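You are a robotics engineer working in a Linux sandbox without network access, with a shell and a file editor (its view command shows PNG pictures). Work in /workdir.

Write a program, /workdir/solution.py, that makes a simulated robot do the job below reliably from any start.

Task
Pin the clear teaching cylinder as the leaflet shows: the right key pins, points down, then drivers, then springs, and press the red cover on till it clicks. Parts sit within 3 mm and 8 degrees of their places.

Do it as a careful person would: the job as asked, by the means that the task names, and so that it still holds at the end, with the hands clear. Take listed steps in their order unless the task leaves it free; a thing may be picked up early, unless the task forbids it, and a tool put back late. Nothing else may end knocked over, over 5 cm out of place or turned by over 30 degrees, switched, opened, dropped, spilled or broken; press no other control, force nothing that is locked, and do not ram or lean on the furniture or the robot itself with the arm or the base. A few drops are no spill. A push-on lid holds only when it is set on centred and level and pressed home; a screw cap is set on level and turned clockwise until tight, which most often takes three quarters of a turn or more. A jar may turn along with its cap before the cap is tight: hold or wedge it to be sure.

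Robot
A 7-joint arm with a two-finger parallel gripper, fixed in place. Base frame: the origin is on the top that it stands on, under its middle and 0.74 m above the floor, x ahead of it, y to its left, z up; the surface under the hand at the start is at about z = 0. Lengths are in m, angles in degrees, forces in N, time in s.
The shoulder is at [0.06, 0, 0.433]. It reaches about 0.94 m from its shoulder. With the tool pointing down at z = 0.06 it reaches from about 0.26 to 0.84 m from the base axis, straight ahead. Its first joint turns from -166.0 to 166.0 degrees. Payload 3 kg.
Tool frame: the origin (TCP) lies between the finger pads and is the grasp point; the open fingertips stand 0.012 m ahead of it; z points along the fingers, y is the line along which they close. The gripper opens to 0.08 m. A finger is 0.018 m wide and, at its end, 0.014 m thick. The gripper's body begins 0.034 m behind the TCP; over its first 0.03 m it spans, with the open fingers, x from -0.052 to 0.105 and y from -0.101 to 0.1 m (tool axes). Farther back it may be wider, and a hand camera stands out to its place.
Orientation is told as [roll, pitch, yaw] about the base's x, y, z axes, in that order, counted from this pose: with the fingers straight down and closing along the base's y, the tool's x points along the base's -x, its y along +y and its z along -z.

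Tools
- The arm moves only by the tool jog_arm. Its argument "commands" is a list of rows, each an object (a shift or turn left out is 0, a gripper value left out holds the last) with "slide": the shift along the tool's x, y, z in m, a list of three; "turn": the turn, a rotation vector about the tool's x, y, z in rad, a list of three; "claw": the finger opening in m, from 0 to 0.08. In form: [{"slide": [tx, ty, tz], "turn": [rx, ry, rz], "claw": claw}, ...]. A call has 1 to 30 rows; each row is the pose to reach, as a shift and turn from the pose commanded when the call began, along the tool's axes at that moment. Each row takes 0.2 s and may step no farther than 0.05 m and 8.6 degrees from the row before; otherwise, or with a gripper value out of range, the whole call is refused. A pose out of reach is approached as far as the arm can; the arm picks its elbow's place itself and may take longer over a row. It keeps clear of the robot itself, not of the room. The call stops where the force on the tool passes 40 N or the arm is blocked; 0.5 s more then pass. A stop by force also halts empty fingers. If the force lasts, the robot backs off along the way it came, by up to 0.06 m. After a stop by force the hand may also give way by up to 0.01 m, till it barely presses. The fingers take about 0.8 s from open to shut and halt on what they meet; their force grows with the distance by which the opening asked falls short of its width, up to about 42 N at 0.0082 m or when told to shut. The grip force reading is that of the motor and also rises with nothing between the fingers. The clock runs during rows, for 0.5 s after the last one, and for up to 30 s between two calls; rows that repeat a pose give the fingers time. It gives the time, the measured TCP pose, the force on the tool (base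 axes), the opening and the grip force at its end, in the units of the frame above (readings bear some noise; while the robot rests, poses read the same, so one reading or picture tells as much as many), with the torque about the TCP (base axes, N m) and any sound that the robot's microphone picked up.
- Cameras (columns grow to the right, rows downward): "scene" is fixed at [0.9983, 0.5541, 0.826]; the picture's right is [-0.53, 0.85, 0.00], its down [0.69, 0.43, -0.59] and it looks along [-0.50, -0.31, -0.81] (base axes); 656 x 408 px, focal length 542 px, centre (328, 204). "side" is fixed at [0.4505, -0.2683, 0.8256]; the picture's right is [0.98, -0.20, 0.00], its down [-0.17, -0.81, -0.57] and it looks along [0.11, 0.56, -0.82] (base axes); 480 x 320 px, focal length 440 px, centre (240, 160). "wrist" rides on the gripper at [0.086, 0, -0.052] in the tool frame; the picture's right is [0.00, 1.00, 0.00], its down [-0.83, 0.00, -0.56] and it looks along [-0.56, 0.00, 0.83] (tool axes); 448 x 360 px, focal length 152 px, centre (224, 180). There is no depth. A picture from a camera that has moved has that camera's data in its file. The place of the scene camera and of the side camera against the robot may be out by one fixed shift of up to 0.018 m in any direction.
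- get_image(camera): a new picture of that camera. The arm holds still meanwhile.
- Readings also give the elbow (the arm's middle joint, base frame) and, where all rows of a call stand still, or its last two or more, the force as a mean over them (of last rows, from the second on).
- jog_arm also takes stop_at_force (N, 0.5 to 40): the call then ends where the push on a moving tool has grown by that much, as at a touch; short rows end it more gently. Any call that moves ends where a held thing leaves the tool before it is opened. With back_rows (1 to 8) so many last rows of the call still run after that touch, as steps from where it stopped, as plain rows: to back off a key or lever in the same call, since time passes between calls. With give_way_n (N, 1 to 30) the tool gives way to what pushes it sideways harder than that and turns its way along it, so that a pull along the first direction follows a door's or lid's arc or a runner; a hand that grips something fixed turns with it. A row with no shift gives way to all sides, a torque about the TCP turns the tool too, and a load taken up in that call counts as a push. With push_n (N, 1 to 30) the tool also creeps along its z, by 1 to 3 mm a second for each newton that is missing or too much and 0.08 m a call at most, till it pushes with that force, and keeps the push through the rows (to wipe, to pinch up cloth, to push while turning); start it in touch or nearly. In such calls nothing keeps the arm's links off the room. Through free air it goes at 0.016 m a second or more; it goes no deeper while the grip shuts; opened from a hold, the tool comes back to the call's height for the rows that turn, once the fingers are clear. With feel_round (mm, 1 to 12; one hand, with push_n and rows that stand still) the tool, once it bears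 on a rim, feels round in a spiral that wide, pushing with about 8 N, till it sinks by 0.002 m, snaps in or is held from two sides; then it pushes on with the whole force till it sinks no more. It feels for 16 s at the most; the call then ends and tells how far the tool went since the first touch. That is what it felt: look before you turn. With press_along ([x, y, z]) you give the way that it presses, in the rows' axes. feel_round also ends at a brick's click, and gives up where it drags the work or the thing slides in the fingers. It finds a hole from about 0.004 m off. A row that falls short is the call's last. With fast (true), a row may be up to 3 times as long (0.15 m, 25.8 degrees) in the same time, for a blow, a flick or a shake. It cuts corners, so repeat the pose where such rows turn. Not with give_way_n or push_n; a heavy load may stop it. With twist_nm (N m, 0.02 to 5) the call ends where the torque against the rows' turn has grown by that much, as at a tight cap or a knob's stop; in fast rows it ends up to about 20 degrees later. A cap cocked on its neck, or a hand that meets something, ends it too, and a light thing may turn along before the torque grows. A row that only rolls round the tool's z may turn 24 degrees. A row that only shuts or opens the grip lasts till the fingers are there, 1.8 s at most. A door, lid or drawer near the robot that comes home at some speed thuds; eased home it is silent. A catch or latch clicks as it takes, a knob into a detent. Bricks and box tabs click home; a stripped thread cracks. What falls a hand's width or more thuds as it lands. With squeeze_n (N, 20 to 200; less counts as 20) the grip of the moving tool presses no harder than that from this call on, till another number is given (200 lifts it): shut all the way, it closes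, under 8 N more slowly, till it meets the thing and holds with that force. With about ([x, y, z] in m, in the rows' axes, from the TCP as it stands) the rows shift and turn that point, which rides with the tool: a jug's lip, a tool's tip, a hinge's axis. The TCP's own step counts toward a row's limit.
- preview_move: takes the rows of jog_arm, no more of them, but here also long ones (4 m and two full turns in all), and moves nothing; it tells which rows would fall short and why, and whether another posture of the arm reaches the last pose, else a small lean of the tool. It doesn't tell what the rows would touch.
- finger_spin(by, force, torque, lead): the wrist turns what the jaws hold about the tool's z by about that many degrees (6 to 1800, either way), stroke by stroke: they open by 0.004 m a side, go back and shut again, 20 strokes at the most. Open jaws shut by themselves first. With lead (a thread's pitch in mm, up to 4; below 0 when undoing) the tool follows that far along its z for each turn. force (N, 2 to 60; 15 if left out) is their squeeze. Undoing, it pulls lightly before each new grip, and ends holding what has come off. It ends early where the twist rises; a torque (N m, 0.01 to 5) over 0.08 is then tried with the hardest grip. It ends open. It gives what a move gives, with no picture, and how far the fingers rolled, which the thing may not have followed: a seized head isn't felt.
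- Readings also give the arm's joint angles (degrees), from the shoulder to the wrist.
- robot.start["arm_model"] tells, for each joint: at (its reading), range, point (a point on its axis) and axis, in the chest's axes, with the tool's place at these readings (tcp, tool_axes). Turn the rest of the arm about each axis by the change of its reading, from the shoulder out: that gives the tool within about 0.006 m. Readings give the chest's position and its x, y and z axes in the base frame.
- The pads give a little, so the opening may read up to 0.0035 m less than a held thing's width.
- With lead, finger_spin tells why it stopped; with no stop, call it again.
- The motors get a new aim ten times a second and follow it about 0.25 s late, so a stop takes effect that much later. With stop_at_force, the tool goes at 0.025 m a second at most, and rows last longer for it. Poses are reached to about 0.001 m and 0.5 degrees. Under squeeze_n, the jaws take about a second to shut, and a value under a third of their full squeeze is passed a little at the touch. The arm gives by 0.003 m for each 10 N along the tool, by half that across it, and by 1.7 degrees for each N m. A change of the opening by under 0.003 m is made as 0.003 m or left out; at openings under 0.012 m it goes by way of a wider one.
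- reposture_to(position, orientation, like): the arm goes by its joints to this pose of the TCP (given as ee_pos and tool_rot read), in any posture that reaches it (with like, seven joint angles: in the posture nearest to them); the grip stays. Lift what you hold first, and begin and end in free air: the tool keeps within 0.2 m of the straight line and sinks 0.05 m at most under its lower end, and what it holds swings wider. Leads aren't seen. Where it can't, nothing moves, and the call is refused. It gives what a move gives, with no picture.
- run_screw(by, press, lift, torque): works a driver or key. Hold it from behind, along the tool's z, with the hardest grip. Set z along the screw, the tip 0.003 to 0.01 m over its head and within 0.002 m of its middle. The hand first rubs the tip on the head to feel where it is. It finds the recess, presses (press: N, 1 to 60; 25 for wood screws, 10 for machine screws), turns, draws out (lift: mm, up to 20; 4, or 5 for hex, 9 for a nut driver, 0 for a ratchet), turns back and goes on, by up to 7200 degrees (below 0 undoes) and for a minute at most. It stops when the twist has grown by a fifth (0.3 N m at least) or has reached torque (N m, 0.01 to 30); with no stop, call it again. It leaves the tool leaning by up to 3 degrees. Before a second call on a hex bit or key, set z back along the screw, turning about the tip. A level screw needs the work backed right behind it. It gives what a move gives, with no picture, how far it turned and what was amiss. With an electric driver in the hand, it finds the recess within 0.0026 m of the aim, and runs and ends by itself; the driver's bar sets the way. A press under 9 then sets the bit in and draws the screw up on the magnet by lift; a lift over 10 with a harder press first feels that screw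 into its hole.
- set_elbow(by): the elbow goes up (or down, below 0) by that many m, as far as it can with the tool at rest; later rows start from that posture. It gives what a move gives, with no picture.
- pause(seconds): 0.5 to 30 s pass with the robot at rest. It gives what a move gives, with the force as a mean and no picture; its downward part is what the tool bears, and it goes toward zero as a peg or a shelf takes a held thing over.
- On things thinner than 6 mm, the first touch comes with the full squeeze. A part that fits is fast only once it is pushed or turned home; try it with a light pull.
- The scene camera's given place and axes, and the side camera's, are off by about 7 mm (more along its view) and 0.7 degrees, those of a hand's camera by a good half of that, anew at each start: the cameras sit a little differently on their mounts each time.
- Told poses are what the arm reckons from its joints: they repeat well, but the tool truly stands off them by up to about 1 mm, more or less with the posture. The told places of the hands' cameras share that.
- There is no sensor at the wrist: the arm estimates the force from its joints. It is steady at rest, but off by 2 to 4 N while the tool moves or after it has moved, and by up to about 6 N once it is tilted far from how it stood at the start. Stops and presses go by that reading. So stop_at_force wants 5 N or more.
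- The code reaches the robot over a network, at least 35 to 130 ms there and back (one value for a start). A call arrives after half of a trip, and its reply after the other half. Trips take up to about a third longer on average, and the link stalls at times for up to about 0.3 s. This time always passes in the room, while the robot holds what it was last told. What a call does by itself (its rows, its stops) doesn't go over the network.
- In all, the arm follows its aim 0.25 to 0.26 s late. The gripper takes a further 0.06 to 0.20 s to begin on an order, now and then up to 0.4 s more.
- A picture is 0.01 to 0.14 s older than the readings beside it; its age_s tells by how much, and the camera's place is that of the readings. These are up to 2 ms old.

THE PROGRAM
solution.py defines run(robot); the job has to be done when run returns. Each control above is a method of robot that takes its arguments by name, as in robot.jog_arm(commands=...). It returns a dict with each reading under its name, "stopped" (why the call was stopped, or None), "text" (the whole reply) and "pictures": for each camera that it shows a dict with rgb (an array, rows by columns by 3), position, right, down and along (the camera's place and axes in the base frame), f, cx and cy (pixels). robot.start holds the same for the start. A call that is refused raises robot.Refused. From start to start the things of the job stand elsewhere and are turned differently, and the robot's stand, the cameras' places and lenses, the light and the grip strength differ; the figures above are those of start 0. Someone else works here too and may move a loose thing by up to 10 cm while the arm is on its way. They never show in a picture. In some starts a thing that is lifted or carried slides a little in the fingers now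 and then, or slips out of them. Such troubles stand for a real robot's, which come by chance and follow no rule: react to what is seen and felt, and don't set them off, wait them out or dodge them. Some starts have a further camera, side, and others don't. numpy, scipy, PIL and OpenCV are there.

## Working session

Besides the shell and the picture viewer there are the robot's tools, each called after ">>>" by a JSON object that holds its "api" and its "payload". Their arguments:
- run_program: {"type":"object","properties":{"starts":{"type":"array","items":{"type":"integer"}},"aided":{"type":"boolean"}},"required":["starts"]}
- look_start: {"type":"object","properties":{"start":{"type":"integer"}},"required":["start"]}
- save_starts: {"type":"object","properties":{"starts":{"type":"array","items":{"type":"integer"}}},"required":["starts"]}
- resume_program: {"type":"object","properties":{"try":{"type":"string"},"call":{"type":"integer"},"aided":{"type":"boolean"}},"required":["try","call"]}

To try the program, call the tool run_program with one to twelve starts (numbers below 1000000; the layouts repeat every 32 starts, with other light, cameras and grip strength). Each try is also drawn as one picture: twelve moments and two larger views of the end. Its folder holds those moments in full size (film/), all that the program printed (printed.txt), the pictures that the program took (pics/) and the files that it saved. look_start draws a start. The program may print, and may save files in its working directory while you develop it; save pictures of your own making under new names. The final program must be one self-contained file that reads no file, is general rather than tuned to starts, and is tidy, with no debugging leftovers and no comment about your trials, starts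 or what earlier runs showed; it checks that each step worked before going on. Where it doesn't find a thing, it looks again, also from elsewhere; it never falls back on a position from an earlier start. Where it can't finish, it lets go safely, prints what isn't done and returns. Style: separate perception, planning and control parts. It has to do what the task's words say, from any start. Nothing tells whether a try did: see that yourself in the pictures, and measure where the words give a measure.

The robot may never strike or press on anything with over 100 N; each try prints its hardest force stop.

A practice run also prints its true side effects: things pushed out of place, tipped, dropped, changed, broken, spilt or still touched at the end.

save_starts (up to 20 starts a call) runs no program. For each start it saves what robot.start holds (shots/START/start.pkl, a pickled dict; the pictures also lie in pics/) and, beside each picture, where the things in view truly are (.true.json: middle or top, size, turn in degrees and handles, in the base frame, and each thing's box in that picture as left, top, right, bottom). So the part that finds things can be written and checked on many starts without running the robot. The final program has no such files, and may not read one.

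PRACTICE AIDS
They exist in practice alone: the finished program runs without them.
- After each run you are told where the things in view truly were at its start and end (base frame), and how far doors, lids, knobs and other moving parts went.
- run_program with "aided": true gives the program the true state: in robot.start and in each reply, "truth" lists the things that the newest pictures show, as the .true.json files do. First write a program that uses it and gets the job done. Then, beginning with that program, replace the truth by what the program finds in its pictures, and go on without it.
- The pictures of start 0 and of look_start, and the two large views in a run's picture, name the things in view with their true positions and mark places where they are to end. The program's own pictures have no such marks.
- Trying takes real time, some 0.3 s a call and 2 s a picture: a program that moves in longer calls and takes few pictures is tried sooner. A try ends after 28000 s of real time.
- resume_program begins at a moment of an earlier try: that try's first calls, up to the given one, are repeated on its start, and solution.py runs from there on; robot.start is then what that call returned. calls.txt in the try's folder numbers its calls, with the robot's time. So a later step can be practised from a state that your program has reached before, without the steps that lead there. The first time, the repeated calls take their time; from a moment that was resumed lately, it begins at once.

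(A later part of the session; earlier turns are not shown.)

```bash
cd /workdir; cat src/f_parts.py; cat runs/053_start174/out.txt | cut -c1-220 | head -150
```

```text
# ---- Pins and springs -----------------------------------------------------------

LEANING = [np.cos(rise) * way + np.sin(rise) * UP for rise in np.radians([25, 50]) for way in CIRCLE[::2]]
YELLOW = 72         # a brass part with more yellowness is taken for the yellow key pin
SURE_SPRING = 0.47  # empty sockets and stains score less than that as springs


def hide_fixtures(view, bench):
    """Mask the cylinder, the leaflet and the cover, through and past which no part is seen."""
    cylinder = bench.cylinder
    view.hide(cylinder.at(grid((-0.063, 0.063), (-0.014, 0.014), (0.05, TOP_Z + 0.001))))
    for centre, disc, offset in (
            (BARREL_CENTRE, CIRCLE[::3, ::-1] * (BARREL_RADIUS + 0.003), [BARREL_LENGTH / 2, 0, 0]),
            (BOW_CENTRE, CIRCLE[::3, [0, 2, 1]] * (BOW_RADIUS + 0.004), [0, 0.005, 0])):
        view.hide(cylinder.at(centre + np.r_[disc + offset, disc - offset]))
    if bench.leaflet:
        view.hide(leaflet_corners(bench.leaflet, 0.01))
    if bench.cover:
        view.hide(bench.cover.at(COVER_CORNERS * [1.04, 1.15, 1.2]))
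    return view


def is_foot_hidden(view, part, bench):
    """Whether a board stands between a camera and the foot of a part on the bare table."""
    ground = part.centre * [1, 1, 0]
    sight = view.origin - ground
    edge = ground + sight * BOARD_Z / sight[2] + RADIUS * unit(sight * [1, 1, 0])
    return any(place.covers(edge, size) and not place.covers(ground, size) for place, size in bench.boards)


def weighted_quantile(values, weights, share):
    order = np.argsort(values, 0)
    sums = np.cumsum(np.take_along_axis(weights, order, 0), 0)
    index = np.take_along_axis(order, (sums < share * sums[-1]).sum(0)[None], 0)
    return np.take_along_axis(values, index, 0)[0] * (sums[-1] > 0)


def search_spots(views, images, chart, heights, floor, count):
    """Places at which the images show a patch of a part's size from most sides."""
    scores = []
    for points in map(chart.points, heights):
        weights = np.array([view.sees(points) / ((points - view.origin) ** 2).sum(2) ** 2 for view in views])
        agreed = weighted_quantile(np.array([v.sample(i, points) for v, i in zip(views, images)]), weights, 0.35)
        scores.append(chart.mean_over(agreed, np.r_[0.002 * CIRCLE, 0.0045 * CIRCLE], 0.0)
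                      - chart.mean_over(agreed, 0.016 * CIRCLE, 0.0))
    spots = chart.best_places(lambda yaw: np.max(scores, 0), [0.0], count, 0.014)
    return [place.at([0, 0, 0.012]) for score, place in spots if score > floor]


def nearest_views(views, point, count):
    seeing = [view for view in views if view.sees(point + 0.005 * np.r_[CIRCLE[::6], [UP]]).all()]
    return sorted(seeing, key=lambda view: np.linalg.norm(view.origin - point))[:count]


def colour_at(views, points):
    """The hue in degrees and the saturation of the strongest colour at some points, glare left out."""
    tints = np.concatenate([view.sample(view.tint, points) for view in views])
    brightness = np.concatenate([view.sample(view.rgb, points).max(1) * view.sees(points) for view in views])
    weights = (tints ** 2).sum(1) * np.where(brightness < 240, brightness, brightness / 50)
    x, y = (weighted_quantile(column, weights, 0.5) for column in tints.T)
    return np.degrees(np.arctan2(y, x)), np.hypot(x, y)


def matches(view, image, part, shifts):
    """For each shift of a part, by how much an image is higher inside its outline than round it."""
    sunk = BOARD_Z - SOCKET_Z if part.is_in_socket else 0.0
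    local, normals = outline(view, part.solid, part.corners(sunk), 2.5)
    pixels = view.project(part.solid.at(local) + shifts[:, None])
    band = max(1.0, 0.0013 * view.scale(part.centre))
    depths = np.array([-2.6, -1.4, -0.6, 0.6, 1.4, 2.6])[:, None, None, None] * band
    values = read_pixels(image, pixels + depths * normals)
    seen = read_pixels(view.free, pixels + 0.6 * band * normals) > 0.99
    return ((values[:3].mean(0) - values[3:].mean(0)) * seen).sum(1) / np.maximum(seen.sum(1), len(local) / 2)


class PartFitter:
    """Fits a part of one kind to some views."""

    def __init__(self, views, kind):
        self.views, self.images = views, [view.evidence(kind) for view in views]

    def best_shift(self, part, shifts, steepness=0):
        weights = np.array([view.scale(part.centre) * unit(view.origin - part.centre)[2] ** steepness
                            for view in self.views])
        scores = [matches(view, image, part, shifts) for view, image in zip(self.views, self.images)]
        scores = weights @ scores / weights.sum()
        return replace(part.moved(shifts[scores.argmax()]), score=float(scores.max()))

    def slide(self, parts, reach, step):
        """The best fit among the given parts, each shifted on its level; one that leans, in height too."""
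        steps = np.arange(-reach, reach + step / 2, step)
        return max((self.best_shift(part, grid(steps, steps, [-step, 0.0, step] if part.leans else [0.0]))
                    for part in parts), key=lambda fit: fit.score)

    def refine(self, part, reach):
        """The best fit near a part that is known to stand, to lie or to lean."""
        for step, swing in ((0.001, 8.0), (0.0004, 3.0), (0.00015, 1.5)):
            swings = [0.0] if part.stands else np.radians([-swing, 0.0, swing])
            turned = [part.swung(*angles) for angles in itertools.product(swings, [0.0] if part.lies else swings)]
            part = self.slide(turned, reach, step)
            reach = 1.5 * step
        return part

    def from_above(self, part):
        """A part's score in the steepest views: these tell its posture, for its sides mirror the table."""
        return self.best_shift(part, grid(*[(-0.001, 0, 0.001)] * 2, [0.0]), steepness=6).score

    def settle(self, kind, spot, bench, least=0.0):
        """The best fit near a spot: standing, unless lying or leaning scores better, and over `least`."""
        fits = []
        for axes in ([UP], CIRCLE[:12], LEANING):
            part = self.slide([bench.resting(Part(kind, spot, axis)) for axis in axes], 0.008, 0.002)
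            fits.append(self.refine(part if axes is LEANING else bench.resting(part), 0.002))
        standing, lying, leaning = map(self.from_above, fits)
        if leaning > max(1.3 * standing, 1.1 * lying, least) and 0.25 < fits[2].axis[2] < 0.82:
            return fits[2]
        return fits[1] if lying > max(1.1 * standing, least) else fits[0]


def point_first(views, part):
    """A lying key pin, turned so that its point is where the best side view shows it."""
    if part.kind not in KEY_PINS or not part.lies:
        return part
    view = max(views, key=lambda v: v.scale(part.centre) * unit(v.origin - part.centre)[2] ** 2)
    images, leeway = [100 * view.evidence(part.kind)], np.array([0.0007, 0.002, 0.002, 0.05, 0.01, 0.001])
    this, other = (np.minimum(fit_outline([view], ((images, 3, 1.0), (images, 1.5, 0.4)),
                                          way.solid, way.corners(), leeway)[1], 1.5).mean()
                   for way in (part, part.reversed()))
    return replace(part if this <= other else part.reversed(), is_doubtful=abs(this - other) < 0.08)


def colour_of(views, part):
    return colour_at(views, part.head - np.linspace(0.001, 0.012, 5)[:, None] * part.axis)


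def nearest_kind(hue):
    return min(HUE, key=lambda kind: abs(wrap(HUE[kind] - hue, 360)))


def fit_pin(views, spot, bench):
    """The coloured pin or the driver at a spot; None if there is none."""
    kind = nearest_kind(colour_at(views, spot + np.linspace(-0.004, 0.026, 9)[:, None] * UP)[0])
    for _ in range(2):
        part = PartFitter(views, kind).settle(kind, spot, bench)
        hue, saturation = colour_of(views, part)
        kind, spot = nearest_kind(hue), part.centre
        if kind == part.kind:
            break
    if part.score < 0.2 or saturation < 0.22:
        return None
    if kind == "red" and bench.cover and bench.cover.flat.covers(part.centre, COVER_SIZE + 0.03):
        part.score *= 0.4  # it may be a corner of the cover
    if kind in ("yellow", "driver"):  # alike in hue, but the key pin is brighter and longer
        fitter = PartFitter(views, kind)
        pin, driver = (fitter.refine(bench.resting(replace(part, kind=k)), 0.003) for k in ("yellow", "driver"))
        yellowness = hue + 50 * saturation + 100 * (pin.score / driver.score - 1)
        part = replace(pin if yellowness > YELLOW else driver, yellowness=yellowness)
    return replace(point_first(views, part), is_doubtful=False)


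def fit_spring(views, spot, bench):
    part = PartFitter(views, "spring").settle("spring", spot, bench)
    if any(place.covers(part.centre, size) for place, size in bench.dark_boards) or part.leans:
        part.score *= 0.75  # printed figures and empty sockets look like these, too
    return part if part.score > 0.22 and colour_of(views, part)[1] < 0.3 else None


def find_parts(views, bench, centre, half):
    """The pins and springs that some views show in a patch of the table."""
    chart, parts = Chart(centre, half, 0.002), []
    colours, wires = [np.linalg.norm(view.tint, axis=2) for view in views], [view.wire for view in views]
    for fit, spots in ((fit_pin, search_spots(views, colours, chart, (0.011, 0.021, 0.031), 0.06, 30)),
                       (fit_spring, search_spots(views, wires, chart, (0.011, 0.019), 0.12, 40))):
        for spot in spots:
            near = nearest_views(views, spot, 6)
            if len(near) >= min(2, len(views)) and not any(part.covers(spot) for part in parts):
                part = fit(near, spot, bench)
                if part and not any(other.covers(part.centre) for other in parts):
                    parts.append(part)
    return parts


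def name_brass(parts, bench, has_yellow):
    """Make the labels agree with the count: five drivers and, while it is out, one yellow key pin."""
    def likeness(part):
        return part.yellowness - 100 * any(old.kind == "driver" and old.covers(part.centre) for old in bench.parts)

    brass = sorted((part for part in parts if part.kind in ("yellow", "driver")), key=likeness, reverse=True)
    for part in brass:
        is_yellow = has_yellow and part is brass[0] and (len(brass) > 5 or likeness(part) > YELLOW)
        part.kind = "yellow" if is_yellow else "driver"
        if part.stands:
            part.centre = bench.resting(part).centre


def rank_springs(parts, bench):
    """The springs among new parts, and those listed before that they don't show, the likeliest first."""
    earlier = [replace(part, score=min(part.score, SURE_SPRING)) for part in bench.parts]
    springs = []
    for part in sorted(parts + earlier, key=lambda part: -part.score):
        if part.kind == "spring" and not any(spring.covers(part.centre) for spring in springs):
            springs.append(part)
    return springs


def refit_part(views, part, bench):
    """A part's exact place from near views, the last of them the nearest; None if it isn't there."""
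    fitter, nearest = PartFitter(views, part.kind), PartFitter(views[-1:], part.kind)
    fit = fitter.refine(part, 0.005)
    if len(views) > 1 and part.kind != "spring":  # a spring is too faint from above to tell its posture
        other = fitter.settle(part.kind, part.centre, bench, least=0.3)  # glare on a top lowers all scores
        if part.leans or fitter.from_above(other) > 1.15 * fitter.from_above(fit):
            fit = other
    if len(views) > 1 and fit.is_in_socket:  # a part that fell may stand beside one
        beside = fitter.refine(fit.moved((RIM_Z - SOCKET_Z) * UP), 0.008)
        fit = beside if beside.score > fit.score + 0.045 else fit
    near_fit = nearest.refine(fit, 0.003)
    if near_fit.score < (0.35 if part.kind == "spring" else 0.12):
        return None
    if part.kind == "spring" or np.linalg.norm(near_fit.centre - fit.centre) > 0.0025:
        fit = near_fit
    if is_foot_hidden(views[-1], part, bench):  # then the nearest view can't tell how far off the part is
        away = unit((part.centre - views[-1].origin) * [1, 1, 0])
        fit = fit.moved(away * ((PartFitter(views[:1], part.kind).refine(part, 0.002).centre - fit.centre) @ away))
    return point_first(views, replace(fit, score=max(part.score, near_fit.score)))


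def shows_in_chamber(view, kind, index, cylinder):
    """Whether a part is seen through the cylinder's clear wall.  A spring also hides its driver's top."""
    def evidence(kind, depths=(0.0,)):
        head, face = seated(kind, index, cylinder).head, np.r_[0.002 * CIRCLE[::4], 0.004 * CIRCLE[::2]]
        return np.mean([view.sample(view.evidence(kind), head - depth * UP + face) for depth in depths])

    if kind == "spring":
        return evidence("spring", (0.0, 0.005, 0.010, 0.015)) - evidence("driver") > 0.42
    return evidence(kind) > 0.32


  circle_cylinder #1-13 F(444.7 307.8 -134.0) [] -> [4]
 find_cylinder #0-13 -> [4]
 tour #13-41 -> [10]
 survey #41-41 [14] -> None F(445.3 282.7 45.0) S(707.2 368.4 7.0|-0.1 0.0 123.1) 1 2 blue(549.7 81.8 15.5 0.67) green(566.9 268.8 18.0 0.50) red(506.9 204.8 15.0 0.52) purple(607.4 126.0 17.0 0.60) driver(241.8 241.5 11
prepare #0-41 -> None
  approach #41-49 opt[green(566.9 268.8 18.0 0.50) P(567.1 268.4 31.0|120 -7 0) g28] green(566.9 268.8 18.0 0.50) -> opt[green(565.8 269.5 18.0 0.50) P(566.1 269.1 31.0|120 -7 0) g28] err [-0.5 -0.1  0.1] green 
  take #49-51 opt[green(565.8 269.5 18.0 0.50) P(566.1 269.1 31.0|120 -7 0) g28] -> green_-180^-83(0.7 0.0 12.6 0.50)
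 fetch #41-52 green 0 -> green_-180^-83(0.7 0.0 12.6 0.50)
  check_cylinder #54-54  -> None F(445.6 282.5 44.9) inhand [ 0.8 -0.  12.4] tilt 0
  lower #55-56 P(416.4 252.2 142.5|135 -7 0) -> False P(416.6 252.5 151.0|135 -7 0) [-2.5, 0.7, 0.7] 
  bear_down #56-57 -> False P(416.2 252.7 141.6|135 -7 0) [-0.7, 1.5, 1.2] the force on the tool passed its limit at 40 N (the readings are from 
 insert #52-59 green_-180^-83(0.7 0.0 12.6 0.50) 0 -> True
  check_cylinder #60-60  -> None F(445.6 282.3 45.1)
 is_in #59-60 green 0 -> True
fill #41-60 green 0 -> None
  approach #60-65 opt[red(506.9 204.8 15.0 0.52) P(507.2 204.4 26.5|128 -7 0) g28] red(506.9 204.8 15.0 0.52) -> opt[red(505.2 205.2 15.0 0.52) P(505.5 204.8 26.5|128 -7 0) g28] err [-2.   0.7  0.2] red ke
  take #65-67 opt[red(505.2 205.2 15.0 0.52) P(505.5 204.8 26.5|128 -7 0) g28] -> red_-180^-83(1.0 0.0 11.2 0.52)
 fetch #60-68 red 1 -> red_-180^-83(1.0 0.0 11.2 0.52)
  check_cylinder #70-70  -> None F(445.4 282.3 45.0) inhand [ 2.8  0.1 11.1] tilt 0
  lower #71-72 P(430.8 267.2 142.5|135 -7 0) -> False P(431.2 268.1 147.1|135 -7 -0) [-1.2, 2.3, 0.5] 
  bear_down #72-73 -> False P(429.3 268.2 141.4|135 -7 0) [-0.5, 1.9, 0.9] it sank and bears again, or is held from two sides
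 insert #68-75 red_-180^-83(1.0 0.0 11.2 0.52) 1 -> True
  check_cylinder #76-76  -> None F(445.4 282.3 44.9)
 is_in #75-76 red 1 -> True
fill #60-76 red 1 -> None
  approach #76-84 opt[purple(607.4 126.0 17.0 0.60) P(607.4 126.0 32.0|45 0 0) g28] purple(607.4 126.0 17.0 0.60) -> opt[purple(607.3 126.2 17.0 0.64) P(607.3 126.2 32.0|45 0 0) g28] err [-0.4 -0.1  0. ] purple
  take #84-86 opt[purple(607.3 126.2 17.0 0.64) P(607.3 126.2 32.0|45 0 0) g28] -> purple_-0^-90(-0.5 -0.0 14.9 0.64)
 fetch #76-87 purple 2 -> purple_-0^-90(-0.5 -0.0 14.9 0.64)
  check_cylinder #90-90  -> None F(445.4 282.7 45.1) inhand [ 0.3  0.6 15. ] tilt 0
 insert #87-94 purple_-0^-90(-0.5 -0.0 14.9 0.64) 2 -> True
  check_cylinder #95-95  -> None F(445.4 282.4 45.1)
 is_in #94-95 purple 2 -> True
fill #76-95 purple 2 -> None
  approach #95-100 opt[yellow(537.4 238.0 16.5 0.31) P(537.7 237.7 28.0|135 -7 0) g28] yellow(537.4 238.0 16.5 0.31) -> opt[yellow(534.8 238.2 16.5 0.53) P(535.1 237.9 28.0|135 -7 0) g28] err [-1.6 -0.   0.7] yellow
  take #100-102 opt[yellow(534.8 238.2 16.5 0.53) P(535.1 237.9 28.0|135 -7 0) g28] -> yellow_-180^-83(0.3 0.0 11.2 0.53)
 fetch #95-103 yellow 3 -> yellow_-180^-83(0.3 0.0 11.2 0.53)
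  check_cylinder #105-105  -> None F(445.4 282.6 44.9) inhand [ 2.1  0.3 11.1] tilt 0
  lower #106-107 P(461.1 296.7 142.5|135 -7 0) -> False P(460.2 297.2 148.6|135 -7 0) [-0.5, 1.9, 1.0] 
  bear_down #107-108 -> False P(459.4 297.9 141.2|135 -7 0) [-1.6, 1.8, 1.3] it sank and bears again, or is held from two sides
 insert #103-110 yellow_-180^-83(0.3 0.0 11.2 0.53) 3 -> True
  check_cylinder #111-111  -> None F(445.6 282.4 45.0)
 is_in #110-111 yellow 3 -> True
fill #95-111 yellow 3 -> None
  approach #111-119 opt[blue(549.7 81.8 15.5 0.67) P(549.7 81.8 29.0|38 0 0) g28] blue(549.7 81.8 15.5 0.67) -> opt[blue(549.4 81.9 15.5 0.74) P(549.4 81.9 29.0|38 0 0) g28] err [-0.3 -0.3  0.5] blue k
  take #119-121 opt[blue(549.4 81.9 15.5 0.74) P(549.4 81.9 29.0|38 0 0) g28] -> blue_0^-90(-0.2 -0.0 12.9 0.74)
 fetch #111-122 blue 4 -> blue_0^-90(-0.2 -0.0 12.9 0.74)
  check_cylinder #126-126  -> None F(445.4 282.4 44.8) inhand [-0.8 -0.2 13.1] tilt 0
 insert #122-130 blue_0^-90(-0.2 -0.0 12.9 0.74) 4 -> True
  check_cylinder #131-131  -> None F(445.6 282.8 44.8)
 is_in #130-131 blue 4 -> True
fill #111-131 blue 4 -> None
  approach #131-139 opt[driver(336.9 137.0 15.0 0.54) P(337.3 137.3 26.5|38 7 0) g28] driver(336.9 137.0 15.0 0.54) -> opt[driver(337.0 137.0 15.0 0.54) P(337.4 137.3 26.5|38 7 0) g28] err [ 0. -0.  0.] brass 
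  take #139-141 opt[driver(337.0 137.0 15.0 0.54) P(337.4 137.3 26.5|38 7 0) g28] -> driver_0^-83(-0.5 0.0 11.1 0.54)
 fetch #131-142 driver 0 -> driver_0^-83(-0.5 0.0 11.1 0.54)
  check_cylinder #145-145  -> None F(445.1 282.5 45.1) inhand [-0.2  0.1 12.1] tilt 0
 insert #142-149 driver_0^-83(-0.5 0.0 11.1 0.54) 0 -> True
  check_cylinder #150-150  -> None F(445.3 282.3 44.9)
 is_in #149-150 driver 0 -> True
fill #131-150 driver 0 -> None
  approach #150-159 opt[driver(241.8 241.5 11.0 0.53) P(242.3 241.8 22.5|210 -7 0) g28] driver(241.8 241.5 11.0 0.53) -> opt[driver(242.1 241.4 11.0 0.65) P(242.5 241.6 22.5|210 -7 0) g28] err [ 0.3 -0.3 -0. ] brass 
  take #159-161 opt[driver(242.1 241.4 11.0 0.65) P(242.5 241.6 22.5|210 -7 0) g28] -> driver_180^-83(1.2 -0.0 10.9 0.65)
   move #161-162 P(242.5 241.1 38.0|210 -7 0) P(242.5 241.1 180.0|210 -7 0) -> False P(241.3 240.5 180.3|210 -7 0) [-0.9, 1.1, -0.7] the held thing left the tool
  lift #161-162 -> False
 fetch #150-162 driver 1 -> None
 let_go #162-165 -> None
 tour #165-190 -> [9]
 survey #190-190 [9] -> None F(445.3 282.3 44.9) S(706.6 367.5 8.4|-0.3 0.0 123.0) 1 2 driver_51(251.1 252.5 7.0 0.51) orange(478.0 172.8 13.5 0.44) driver(365.6 106.9 15.0 0.55) pink(590.0 220.0 22.5 0.30) driver(423.6 
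 all_on_table #190-190 driver -> False
  check_cylinder #191-191  -> None F(445.3 282.3 44.9)
 is_in #190-191 driver 1 -> True
fill #150-191 driver 1 -> None
  approach #191-198 opt[driver(365.6 106.9 15.0 0.55) P(365.6 106.9 25.5|45 0 0) g28] driver(365.6 106.9 15.0 0.55) -> opt[driver(366.1 107.0 15.0 0.55) P(366.1 107.0 25.5|45 0 0) g28] err [-0.1 -0.   0. ] brass 
  take #198-200 opt[driver(366.1 107.0 15.0 0.55) P(366.1 107.0 25.5|45 0 0) g28] -> driver_-180^-90(-0.5 0.0 10.9 0.55)
 fetch #191-201 driver 2 -> driver_-180^-90(-0.5 0.0 10.9 0.55)
  check_cylinder #204-204  -> None F(445.5 282.5 44.9) inhand [ 0.3  0.2 11.3] tilt 0
 insert #201-208 driver_-180^-90(-0.5 0.0 10.9 0.55) 2 -> True
  check_cylinder #209-209  -> None F(445.4 282.3 44.9)
 is_in #208-209 driver 2 -> True
fill #191-209 driver 2 -> None
  approach #209-219 opt[driver_51(251.1 252.5 7.0 0.51) P(254.7 257.0 15.9|232 -15 0) g28] driver_51(251.1 252.5 7.0 0.51) -> opt[driver_51(251.3 251.8 7.0 0.65) P(254.9 256.4 15.9|232 -15 0) g28] err [ 0.   0.3 -0. ] br
  take #219-221 opt[driver_51(251.3 251.8 7.0 0.65) P(254.9 256.4 15.9|232 -15 0) g28] -> driver_0^-15(-3.5 0.0 10.2 0.65)
 fetch #209-222 driver 3 -> driver_0^-15(-3.5 0.0 10.2 0.65)
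  check_cylinder #229-229  -> None F(445.0 282.6 44.9) inhand [-3.1  0.2 10.5] tilt 0
 insert #222-233 driver_0^-15(-3.5 0.0 10.2 0.65) 3 -> True
  check_cylinder #234-234  -> None F(445.3 282.5 45.0)
 is_in #233-234 driver 3 -> True
fill #209-234 driver 3 -> None
  approach #234-242 opt[driver(423.6 46.1 15.0 0.40) P(423.6 46.1 25.5|37 0 0) g28] driver(423.6 46.1 15.0 0.40) -> opt[driver(424.1 46.2 15.0 0.40) P(424.1 46.2 25.5|37 0 0) g28] err [-0.2  0.1  0. ] brass 
  take #242-244 opt[driver(424.1 46.2 15.0 0.40) P(424.1 46.2 25.5|37 0 0) g28] -> driver_180^-90(1.0 -0.0 10.8 0.40)
 fetch #234-245 driver 4 -> driver_180^-90(1.0 -0.0 10.8 0.40)
  check_cylinder #248-248  -> None F(445.3 282.3 44.9) inhand [ 0.7 -0.2 11. ] tilt 0
 insert #245-252 driver_180^-90(1.0 -0.0 10.8 0.40) 4 -> True
  check_cylinder #253-253  -> None F(445.7 282.6 45.0)
 is_in #252-253 driver 4 -> True
fill #234-253 driver 4 -> None
  approach #253-261 opt[spring(597.6 342.8 16.0 0.75) P(597.6 342.8 26.0|60 0 0) g28] spring(597.6 342.8 16.0 0.75) -> opt[spring(597.5 342.2 16.0 0.79) P(597.5 342.2 26.0|60 0 0) g28] err [0.9 0.  0. ] pin sp
  take #261-263 opt[spring(597.5 342.2 16.0 0.79) P(597.5 342.2 26.0|60 0 0) g28] -> spring_-0^-90(0.7 0.0 10.2 0.79)
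 fetch #253-264 spring 0 -> spring_-0^-90(0.7 0.0 10.2 0.79)
  check_cylinder #267-267  -> None F(445.4 282.0 45.0) inhand [-0.7 -0.5  9.9] tilt 0
 insert #264-271 spring_-0^-90(0.7 0.0 10.2 0.79) 0 -> True
  check_cylinder #272-272  -> None F(445.1 282.5 44.9)
 is_in #271-272 spring 0 -> True
fill #253-272 spring 0 -> None
  approach #272-280 opt[spring(568.1 372.2 16.0 0.70) P(568.1 372.2 26.0|210 0 0) g28] spring(568.1 372.2 16.0 0.70) -> opt[spring(568.4 373.1 16.0 0.74) P(568.4 373.1 26.0|210 0 0) g28] err [0.4 0.1 0. ] pin sp
  take #280-282 opt[spring(568.4 373.1 16.0 0.74) P(568.4 373.1 26.0|210 0 0) g28] -> spring_180^-90(-0.6 0.0 9.9 0.74)
 fetch #272-283 spring 1 -> spring_180^-90(-0.6 0.0 9.9 0.74)
  check_cylinder #285-285  -> None F(445.4 282.4 45.0) inhand [-1.   0.4  9.9] tilt 0
  lower #286-287 P(430.9 267.1 141.5|135 -0 0) -> False P(430.8 267.5 149.2|135 -0 -0) [-0.1, 0.5, -0.2] 
  bear_down #287-288 -> False P(429.4 266.4 140.4|135 0 -0) [1.2, 0.5, 1.1] it sank and bears again, or is held from two sides
 insert #283-290 spring_180^-90(-0.6 0.0 9.9 0.74) 1 -> True
  check_cylinder #291-291  -> None F(444.5 281.4 45.0)
 is_in #290-291 spring 1 -> True
fill #272-291 spring 1 -> None
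  approach #291-300 opt[spring(723.9 236.7 12.0 0.67) P(723.9 236.7 22.0|45 0 0) g28] spring(723.9 236.7 12.0 0.67) -> opt[spring(724.5 236.2 12.0 0.82) P(724.5 236.2 22.0|45 0 0) g28] err [ 0.9 -0.2  0. ] pin sp
  take #300-302 opt[spring(724.5 236.2 12.0 0.82) P(724.5 236.2 22.0|45 0 0) g28] -> spring_0^-90(-0.2 0.0 10.3 0.82)
 fetch #291-303 spring 2 -> spring_0^-90(-0.2 0.0 10.3 0.82)
  check_cylinder #306-306  -> None F(444.6 281.1 44.8) inhand [-0.7 -0.5 10.1] tilt 1
 insert #303-310 spring_0^-90(-0.2 0.0 10.3 0.82) 2 -> True
  check_cylinder #311-311  -> None F(444.4 281.5 45.0)
 is_in #310-311 spring 2 -> True
fill #291-311 spring 2 -> None
  approach #311-318 opt[spring_120(507.1 441.5 7.0 0.67) P(502.7 449.2 16.5|120 22 0) g28] spring_120(507.1 441.5 7.0 0.67) -> opt[spring_122(507.1 440.9 7.0 0.82) P(502.5 448.4 16.5|121 22 0) g28] err [ 0.1 -0.   0. ] p
  take #318-320 opt[spring_122(507.1 440.9 7.0 0.82) P(502.5 448.4 16.5|121 22 0) g28] -> spring_180^-22(4.4 0.0 12.5 0.82)
 fetch #311-321 spring 3 -> spring_180^-22(4.4 0.0 12.5 0.82)
  check_cylinder #324-324  -> None F(444.4 281.5 45.0) inhand [ 4.1 -0.6 12.4] tilt 0
 insert #321-328 spring_180^-22(4.4 0.0 12.5 0.82) 3 -> True
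  check_cylinder #329-329  -> None F(444.4 281.5 45.0)
 is_in #328-329 spring 3 -> True
fill #311-329 spring 3 -> None
  approach #329-339 opt[spring(685.8 306.8 12.0 0.48) P(685.8 306.8 22.0|45 0 0) g28] spring(685.8 306.8 12.0 0.48) -> opt[spring(684.5 304.4 12.0 0.73) P(684.5 304.4 22.0|45 0 0) g28] err [ 0.8 -0.   0. ] pin sp
  take #339-341 opt[spring(684.5 304.4 12.0 0.73) P(684.5 304.4 22.0|45 0 0) g28] -> spring_180^-90(-0.3 0.0 10.8 0.73)
 fetch #329-342 spring 4 -> spring_180^-90(-0.3 0.0 10.8 0.73)
  check_cylinder #345-345  -> None F(444.9 281.2 44.9) inhand [-0.2  0.7 10. ] tilt 0
  lower #346-347 P(474.9 310.6 141.5|135 -0 0) -> False P(475.0 311.2 149.8|135 -0 -0) [-0.7, 0.2, -0.8] 
  bear_down #347-348 -> False P(473.9 310.8 140.1|135 0 0) [-0.6, 0.7, 1.1] it sank and bears again, or is held from two sides
 insert #342-350 spring_180^-90(-0.3 0.0 10.8 0.73) 4 -> True
  check_cylinder #351-351  -> None F(444.4 281.5 45.0)
 is_in #350-351 spring 4 -> True
fill #329-351 spring 4 -> None
   approach_cover #351-354 P(706.6 367.5 16.4|123 0 0) 0.0481 -> P(706.2 367.8 15.5|123 0 0) S(706.2 367.8 7.5|-0.2 0.3 123.1) true [0.707, 0.368, 0.008] yaw 123.0 tilt 0 z [0.0, 0.016]
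  take_cover #351-357 opt[None P(706.6 367.5 16.4|123 0 0) g48] -> S(-0.0 0.6 9.0|179.7 -0.4 180.0)
   see_held_cover #360-360 -> S(0.2 -0.0 8.9|179.7 -0.2 180.0)  on cyl S(-0.5 -55.6 170.5|0.3 -0.5 0.2) S(483.4 241.8 170.5|0.3 -0.5 45.1) true [0.483, 0.242, 0.171] yaw 45.0 tilt 1 z [0.162, 0.179]
   check_cylinder #360-360  -> None F(444.3 281.0 45.0)
   lower #362-363 P(444.4 281.1 137.9|45 -0 0) -> False P(445.5 281.4 144.6|45 -0 0) [-0.5, 1.6, 0.7] 
   see_held_cover #364-364 -> S(0.2 -0.1 8.9|179.7 -0.0 -180.0)  on cyl S(0.9 -0.6 135.7|-0.1 -0.1 -0.0) S(445.4 281.2 135.7|-0.1 -0.1 45.0) true [0.445, 0.281, 0.136] yaw 45.0 tilt 0 z [0.128, 0.144]
   bear_down #364-365 -> False P(444.4 282.2 138.0|45 -0 -0) [-0.9, 0.6, 1.8] it sank and bears again, or is held from two sides
   see_held_cover #366-366 -> S(0.3 -0.1 8.8|179.7 -0.2 180.0)  on cyl S(0.7 0.6 129.2|-0.5 0.0 0.1) S(444.3 281.9 129.2|-0.5 0.0 45.1) true [0.444, 0.282, 0.129] yaw 45.0 tilt 0 z [0.121, 0.137]
  seat_cover #357-368 S(-0.0 0.6 9.0|179.7 -0.4 180.0) -> None
  let_go #368-369 -> None
 move_cover #351-369 -> None
```

```bash
cd /workdir; cat src/a_head.py; cat data.py; cat body_x.py; cat build.sh
```

```text
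"""Pin a clear teaching cylinder: key pins, drivers, springs, then the cover.

The file has four parts: the shapes of the things, perception, planning and
control.  Lengths are in metres, angles in radians unless a name says otherwise.
"""
import itertools
import re
from dataclasses import dataclass, field, replace
from functools import cached_property

import cv2
import numpy as np
from scipy import ndimage
from scipy.optimize import least_squares, minimize
from scipy.spatial.transform import Rotation

# =============================================================================
# Shapes of the things
# =============================================================================

# The cylinder's frame: x runs from the key's bow along the row of chambers.
TOP_Z = 0.128                        # the face with the chambers' mouths
SHEAR_Z = 0.081                      # where the right key pins end
PITCH = 0.021
OUTLINE = np.array([0.1225, 0.025])  # the white line round that face
RING_RADIUS = 0.0093                 # the brass ring round each mouth
PLATE_SIZE, PLATE_X = np.array([0.194, 0.109]), -0.012
BOW_CENTRE, BOW_RADIUS = np.array([-0.099, 0.0, 0.049]), 0.033
BARREL_CENTRE, BARREL_LENGTH, BARREL_RADIUS = np.array([0.0, 0.0, 0.050]), 0.134, 0.039
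BOARD_Z = 0.010                      # about the height of the plate, the tray and the strips

TABLE_EDGE_Y = -0.25

TRAY_SIZE = np.array([0.180, 0.102])
STRIP_SIZE = np.array([0.211, 0.044])
SOCKET_Z, RIM_Z = 0.004, 0.012       # floor and rim of the sockets in the tray and the strips
COVER_SIZE = np.array([0.131, 0.033, 0.016])
COVER_CORNERS = np.array(list(itertools.product((-1, 1), repeat=3))) * COVER_SIZE / 2
COVER_WALL = 0.003
COVER_SEAT_Z = 0.129                 # its middle, once it is down over the cylinder's top
LEAFLET_SIZE, LEAFLET_LEAN = np.array([0.420, 0.297]), np.radians(30)

RADIUS = 0.007                       # of all pins and springs
POINT_LENGTH, POINT_RADIUS, BEVEL = 0.0042, 0.0028, 0.0013
LENGTH = {"orange": 0.019, "red": 0.022, "yellow": 0.025, "green": 0.028, "blue": 0.031,
          "purple": 0.034, "pink": 0.037, "driver": 0.022, "spring": 0.024}
KEY_PINS = ("green", "red", "purple", "yellow", "blue")  # the leaflet's order, from the bow

HUE = {"red": -3, "orange": 22, "driver": 40, "yellow": 50, "green": 146,  # degrees
       "blue": -141, "purple": -86, "pink": -25}

UP = np.array([0.0, 0.0, 1.0])


def unit(v):
    return v / np.linalg.norm(v, axis=-1, keepdims=True)


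def turn(axis, angle):
    """Rotation matrix about a named axis."""
    return Rotation.from_euler(axis, angle).as_matrix()


def heading(yaw):
    return np.array([np.cos(yaw), np.sin(yaw), 0.0])


def wrap(angle, period=2 * np.pi):
    return (angle + period / 2) % period - period / 2


def grid(*axes):
    return np.array(list(itertools.product(*axes)), float)


CIRCLE = np.array([heading(angle) for angle in np.radians(np.arange(0, 360, 15))])


@dataclass
class Flat:
    """The place of a thing that rests level."""
    x: float
    y: float
    yaw: float

    @property
    def axes(self):
        return turn("z", self.yaw)

    def at(self, local):
        """Base frame places of points given in the thing's frame."""
        return np.asarray(local, float) @ self.axes.T + [self.x, self.y, 0.0]

    def local(self, points):
        return (np.asarray(points, float) - [self.x, self.y, 0.0]) @ self.axes

    def covers(self, point, size):
        return bool((np.abs(self.local(point)[:2]) < size[:2] / 2).all())

    def reversed(self):
        return Flat(self.x, self.y, wrap(self.yaw + np.pi))


@dataclass
class Solid:
    """The place of a thing that may lean: its middle and its axes."""
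    centre: np.ndarray
    axes: np.ndarray

    def at(self, local):
        return np.asarray(local) @ self.axes.T + self.centre

    def changed(self, change):
        """Shifted along and turned about its own axes."""
        return Solid(self.at(change[:3]), self.axes @ Rotation.from_rotvec(change[3:6]).as_matrix())

    def moved(self, shift):
        return Solid(self.centre + shift, self.axes)

    @property
    def flat(self):
        return Flat(*self.centre[:2], np.arctan2(self.axes[1, 0], self.axes[0, 0]))


@dataclass(eq=False)
class Part:
    """A pin or a spring.  Its axis runs from the end that goes in first to the other."""
    kind: str
    centre: np.ndarray
    axis: np.ndarray = field(default_factory=UP.copy)
    score: float = 0.0  # how well it fits the pictures
    yellowness: float = 0.0
    is_doubtful: bool = False  # which end is its point could not be seen

    @property
    def length(self):
        return LENGTH[self.kind]

    @property
    def stands(self):
        return self.axis[2] > 0.99

    @property
    def lies(self):
        return abs(self.axis[2]) < 0.1

    @property
    def leans(self):
        return not self.stands and not self.lies

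    @property
    def is_in_socket(self):
        return self.stands and abs(self.foot[2] - SOCKET_Z) < 0.002

    @property
    def half_height(self):
        return self.length / 2 * abs(self.axis[2]) + RADIUS * np.hypot(*self.axis[:2])

    @property
    def foot(self):
        return self.centre - self.axis * self.length / 2

    @property
    def head(self):
        return self.centre + self.axis * self.length / 2

    @property
    def axes(self):
        across = unit(np.cross(UP, self.axis) + [0, 1e-9, 0])
        return np.c_[np.cross(across, self.axis), across, self.axis]

    @property
    def solid(self):
        return Solid(self.centre, self.axes)

    def corners(self, sunk=0.0):
        """Points in its own frame that span the part, but for what is sunk in a socket."""
        half, bevel = self.length / 2, 0.0008 if self.kind == "spring" else BEVEL
        rings = [(RADIUS - bevel, half), (RADIUS, half - bevel)]
        if sunk or self.kind in ("driver", "spring"):
            rings += [(RADIUS, max(sunk, bevel) - half), (RADIUS - bevel, sunk - half)]
        else:
            rings += [(RADIUS, POINT_LENGTH - half), (POINT_RADIUS, -half)]
        return np.concatenate([radius * CIRCLE + z * UP for radius, z in rings])

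    def covers(self, point):
        """Whether a point lies so near, seen from above, that no other part can be there."""
        along = np.clip((point - self.centre) @ self.axis, -self.length / 2, self.length / 2)
        return np.linalg.norm((self.centre + along * self.axis - point)[:2]) < 1.6 * RADIUS

    def moved(self, shift):
        return replace(self, centre=self.centre + shift)

    def swung(self, about_vertical, upward=0.0):
        tipped = self.axes @ turn("y", -upward)[:, 2]
        return replace(self, axis=turn("z", about_vertical) @ tipped)

    def reversed(self):
        return replace(self, axis=-self.axis)


def chamber(index, z=TOP_Z):
    """A point on a chamber's axis, in the cylinder's frame."""
    return np.array([(index - 2) * PITCH, 0.0, z])


def seated(kind, index, cylinder):
    """A part where it belongs, in a chamber."""
    head = SHEAR_Z + {"driver": LENGTH["driver"], "spring": LENGTH["driver"] + LENGTH["spring"]}.get(kind, 0.0)
    return Part(kind, cylinder.at(chamber(index, head - LENGTH[kind] / 2)))


# The cover's frame: x runs along it, z out of its closed face.

def extent(cover, direction):
    """The cover's size along that of its axes which is nearest to a direction."""
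    return COVER_SIZE[np.abs(direction @ cover.axes).argmax()]


def is_level(cover):
    return np.abs(cover.axes[2]).max() > 0.995


def is_face_up(cover):
    return cover.axes[2, 2] > 0.985


def stands_on_end(cover):
    return abs(cover.axes[2, 0]) > 0.7


def rolled(cover, angle):
    return cover.changed(np.array([0, 0, 0, angle, 0, 0]))


def squared(cover, normal):
    """The cover, turned the short way till one of its sides faces in a direction."""
    index = np.abs(normal @ cover.axes).argmax()
    side = cover.axes[:, index] * np.sign(normal @ cover.axes[:, index])
    righting = Rotation.from_rotvec(unit(np.cross(side, normal) + 1e-12) * np.arccos(min(side @ normal, 1.0)))
    return Solid(cover.centre, righting.as_matrix() @ cover.axes)


def settled(cover):
    """The cover as it would rest on the bare table, on the side that is lowest now."""
    return Solid(np.r_[cover.centre[:2], extent(cover, UP) / 2], squared(cover, UP).axes)


def is_down(cover, cylinder):
    """Whether the cover has slipped over the cylinder's top on all sides."""
    rim = cylinder.local(cover.at(COVER_CORNERS[::2]))
    return np.abs(rim[:, :2].mean(0)).max() < 0.007 and TOP_Z - 0.012 < rim[:, 2].max() < TOP_Z - 0.002


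@dataclass
class Bench:
    """What is known of the things on the table."""
    cylinder: Flat
    leaflet: Flat = None
    trays: list = field(default_factory=list)
    strips: list = field(default_factory=list)
    cover: Solid = None
    parts: list = field(default_factory=list)
    guesses: list = field(default_factory=list)       # what else looks a bit like a spring
    failed_poses: list = field(default_factory=list)  # where the hand did not get to

    def forget(self, part):
        (self.parts if part in self.parts else self.guesses).remove(part)

    @property
    def dark_boards(self):
        """(place, size) of the cylinder's plate and the tray."""
        plate = Flat(*self.cylinder.at([PLATE_X, 0, 0])[:2], self.cylinder.yaw)
        return [(plate, PLATE_SIZE)] + [(tray, TRAY_SIZE) for tray in self.trays]

    @property
    def boards(self):
        return self.dark_boards + [(strip, STRIP_SIZE) for strip in self.strips]

    def resting(self, part):
        """The part at the height that it has on the table, on a board or in a socket."""
        floor = 0.0
        for index, (place, size) in enumerate(self.boards):
            if place.covers(part.centre, size):
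                floor = SOCKET_Z if index and not part.lies else BOARD_Z
        return part.moved((floor + part.half_height - part.centre[2]) * UP)


from dev import *
def tpose(p): r,pi,y=np.radians(p['tool_rot']);return Pose(np.array(p['ee_pos']),y,pi,r)
def hv(p,m): return hand_view(p,tpose(p),p['finger_gap'],m)
C=pickle.load(open('v/cals.pkl','rb'));F=pickle.load(open('v/fix.pkl','rb'))
C2=pickle.load(open('v/cals2.pkl','rb')) if os.path.exists('v/cals2.pkl') else {}
def tpart(t):
    k=t['name'].split()[0];k={'brass':'driver','pin':'spring'}.get(k,k)
    p=Part(k,np.array(t['centre']),score=1.)
    if t['tilt']>20: p.axis=heading(np.radians(t["yaw"]+90))
    return p
def tparts(T): return [tpart(t) for t in T if 'cover' not in t['name']]
def lev(p): return p and Solid(p.at([0,0,.008]),p.axes)
def survey(s):
    d,m,c=C[s];f=F[s];L,_=load(d)
    B=Bench(Flat(*c),Flat(*f['leaflet']),[Flat(*t) for t in f['trays']],[Flat(*t) for t in f['strips']],lev(Flat(*f['cover'])),tparts(truth(s)))
    W=[p for p in L if p['cam']=='wrist']
    V=[hv(p,m) for p in W]
    return B,V,W
def decoys(B):
    t=B.trays[0]
    if t.local([B.cylinder.x,B.cylinder.y,0])[1]<0: t=t.reversed()
    return [Part('orange',t.at([-.066,.027,.004+.0095])),Part('pink',t.at([.044,-.022,.004+.0185]))]
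def full(s,run='011'):
    L,E=load(f'runs/{run}_start{s}')
    B=Bench(Flat(*E['cyl']),Flat(*E['leaflet']),[Flat(*t) for t in E['trays']],[Flat(*t) for t in E['strips']],None,tparts(truth(s)))
    m,c=C2[s,run];B.cylinder=Flat(*c)
    return B,[p for p in L if p['cam']=='wrist'],m
def jobrun(run,s):
    L,E=load(f'runs/{run}_start{s}');f=lambda x:x and Flat(*x)
    return Bench(f(E['cyl']),f(E['leaflet']),[f(t) for t in E['trays']],[f(t) for t in E['strips']],lev(f(E.get('cover')))),L,E['mount']
def calls(L,a,b): return [p for p in L if a<p['call']<=b and p['cam']=='wrist']
def draw(v,parts,half=45,at=None):
    im=np.clip(v.rgb,0,255).astype(np.uint8);k=4;im=cv2.resize(im,None,fx=k,fy=k,interpolation=cv2.INTER_CUBIC)
    for p,c in zip(parts,((255,0,255),(0,255,0),(0,255,255))):
        pts=p.solid.at(p.corners()) if isinstance(p,Part) else p.at(COVER_CORNERS)
        cv2.polylines(im,[cv2.convexHull(((v.project(pts)+.5)*k).round().astype(np.int32))],True,c)
    x,y=(v.project(parts[0].centre if at is None else at)*k).astype(int);h=half*k
    im=cv2.copyMakeBorder(im,h,h,h,h,cv2.BORDER_CONSTANT);return im[max(y,0):y+2*h,max(x,0):x+2*h]
def bench_of(s):
    E=pickle.load(open('/workdir/v/benches.pkl','rb'))[s];f=lambda x:Flat(*x)
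    B=Bench(f(E['cyl']),f(E['leaflet']),[f(t) for t in E['trays']],[f(t) for t in E['strips']],lev(f(E['cover'])));B.parts=decoys(B);return B
main=run
_survey=Job.survey;CNT=[0]
def survey(self,shots):
    CNT[0]+=1
    if CNT[0]>11: raise GaveUp('dev limit')
    return _survey(self,shots)
Job.survey=survey
def run(robot): CNT[0]=0;dev_run(robot,main)
#!/bin/bash
cd /workdir; cat src/*.py > v/clean.py
if [ "$1" = clean ]; then cp v/clean.py solution.py; else cat v/clean.py devlog.py devtrace.py ${1:-body.py} > solution.py; fi
python3 -m py_compile solution.py
```

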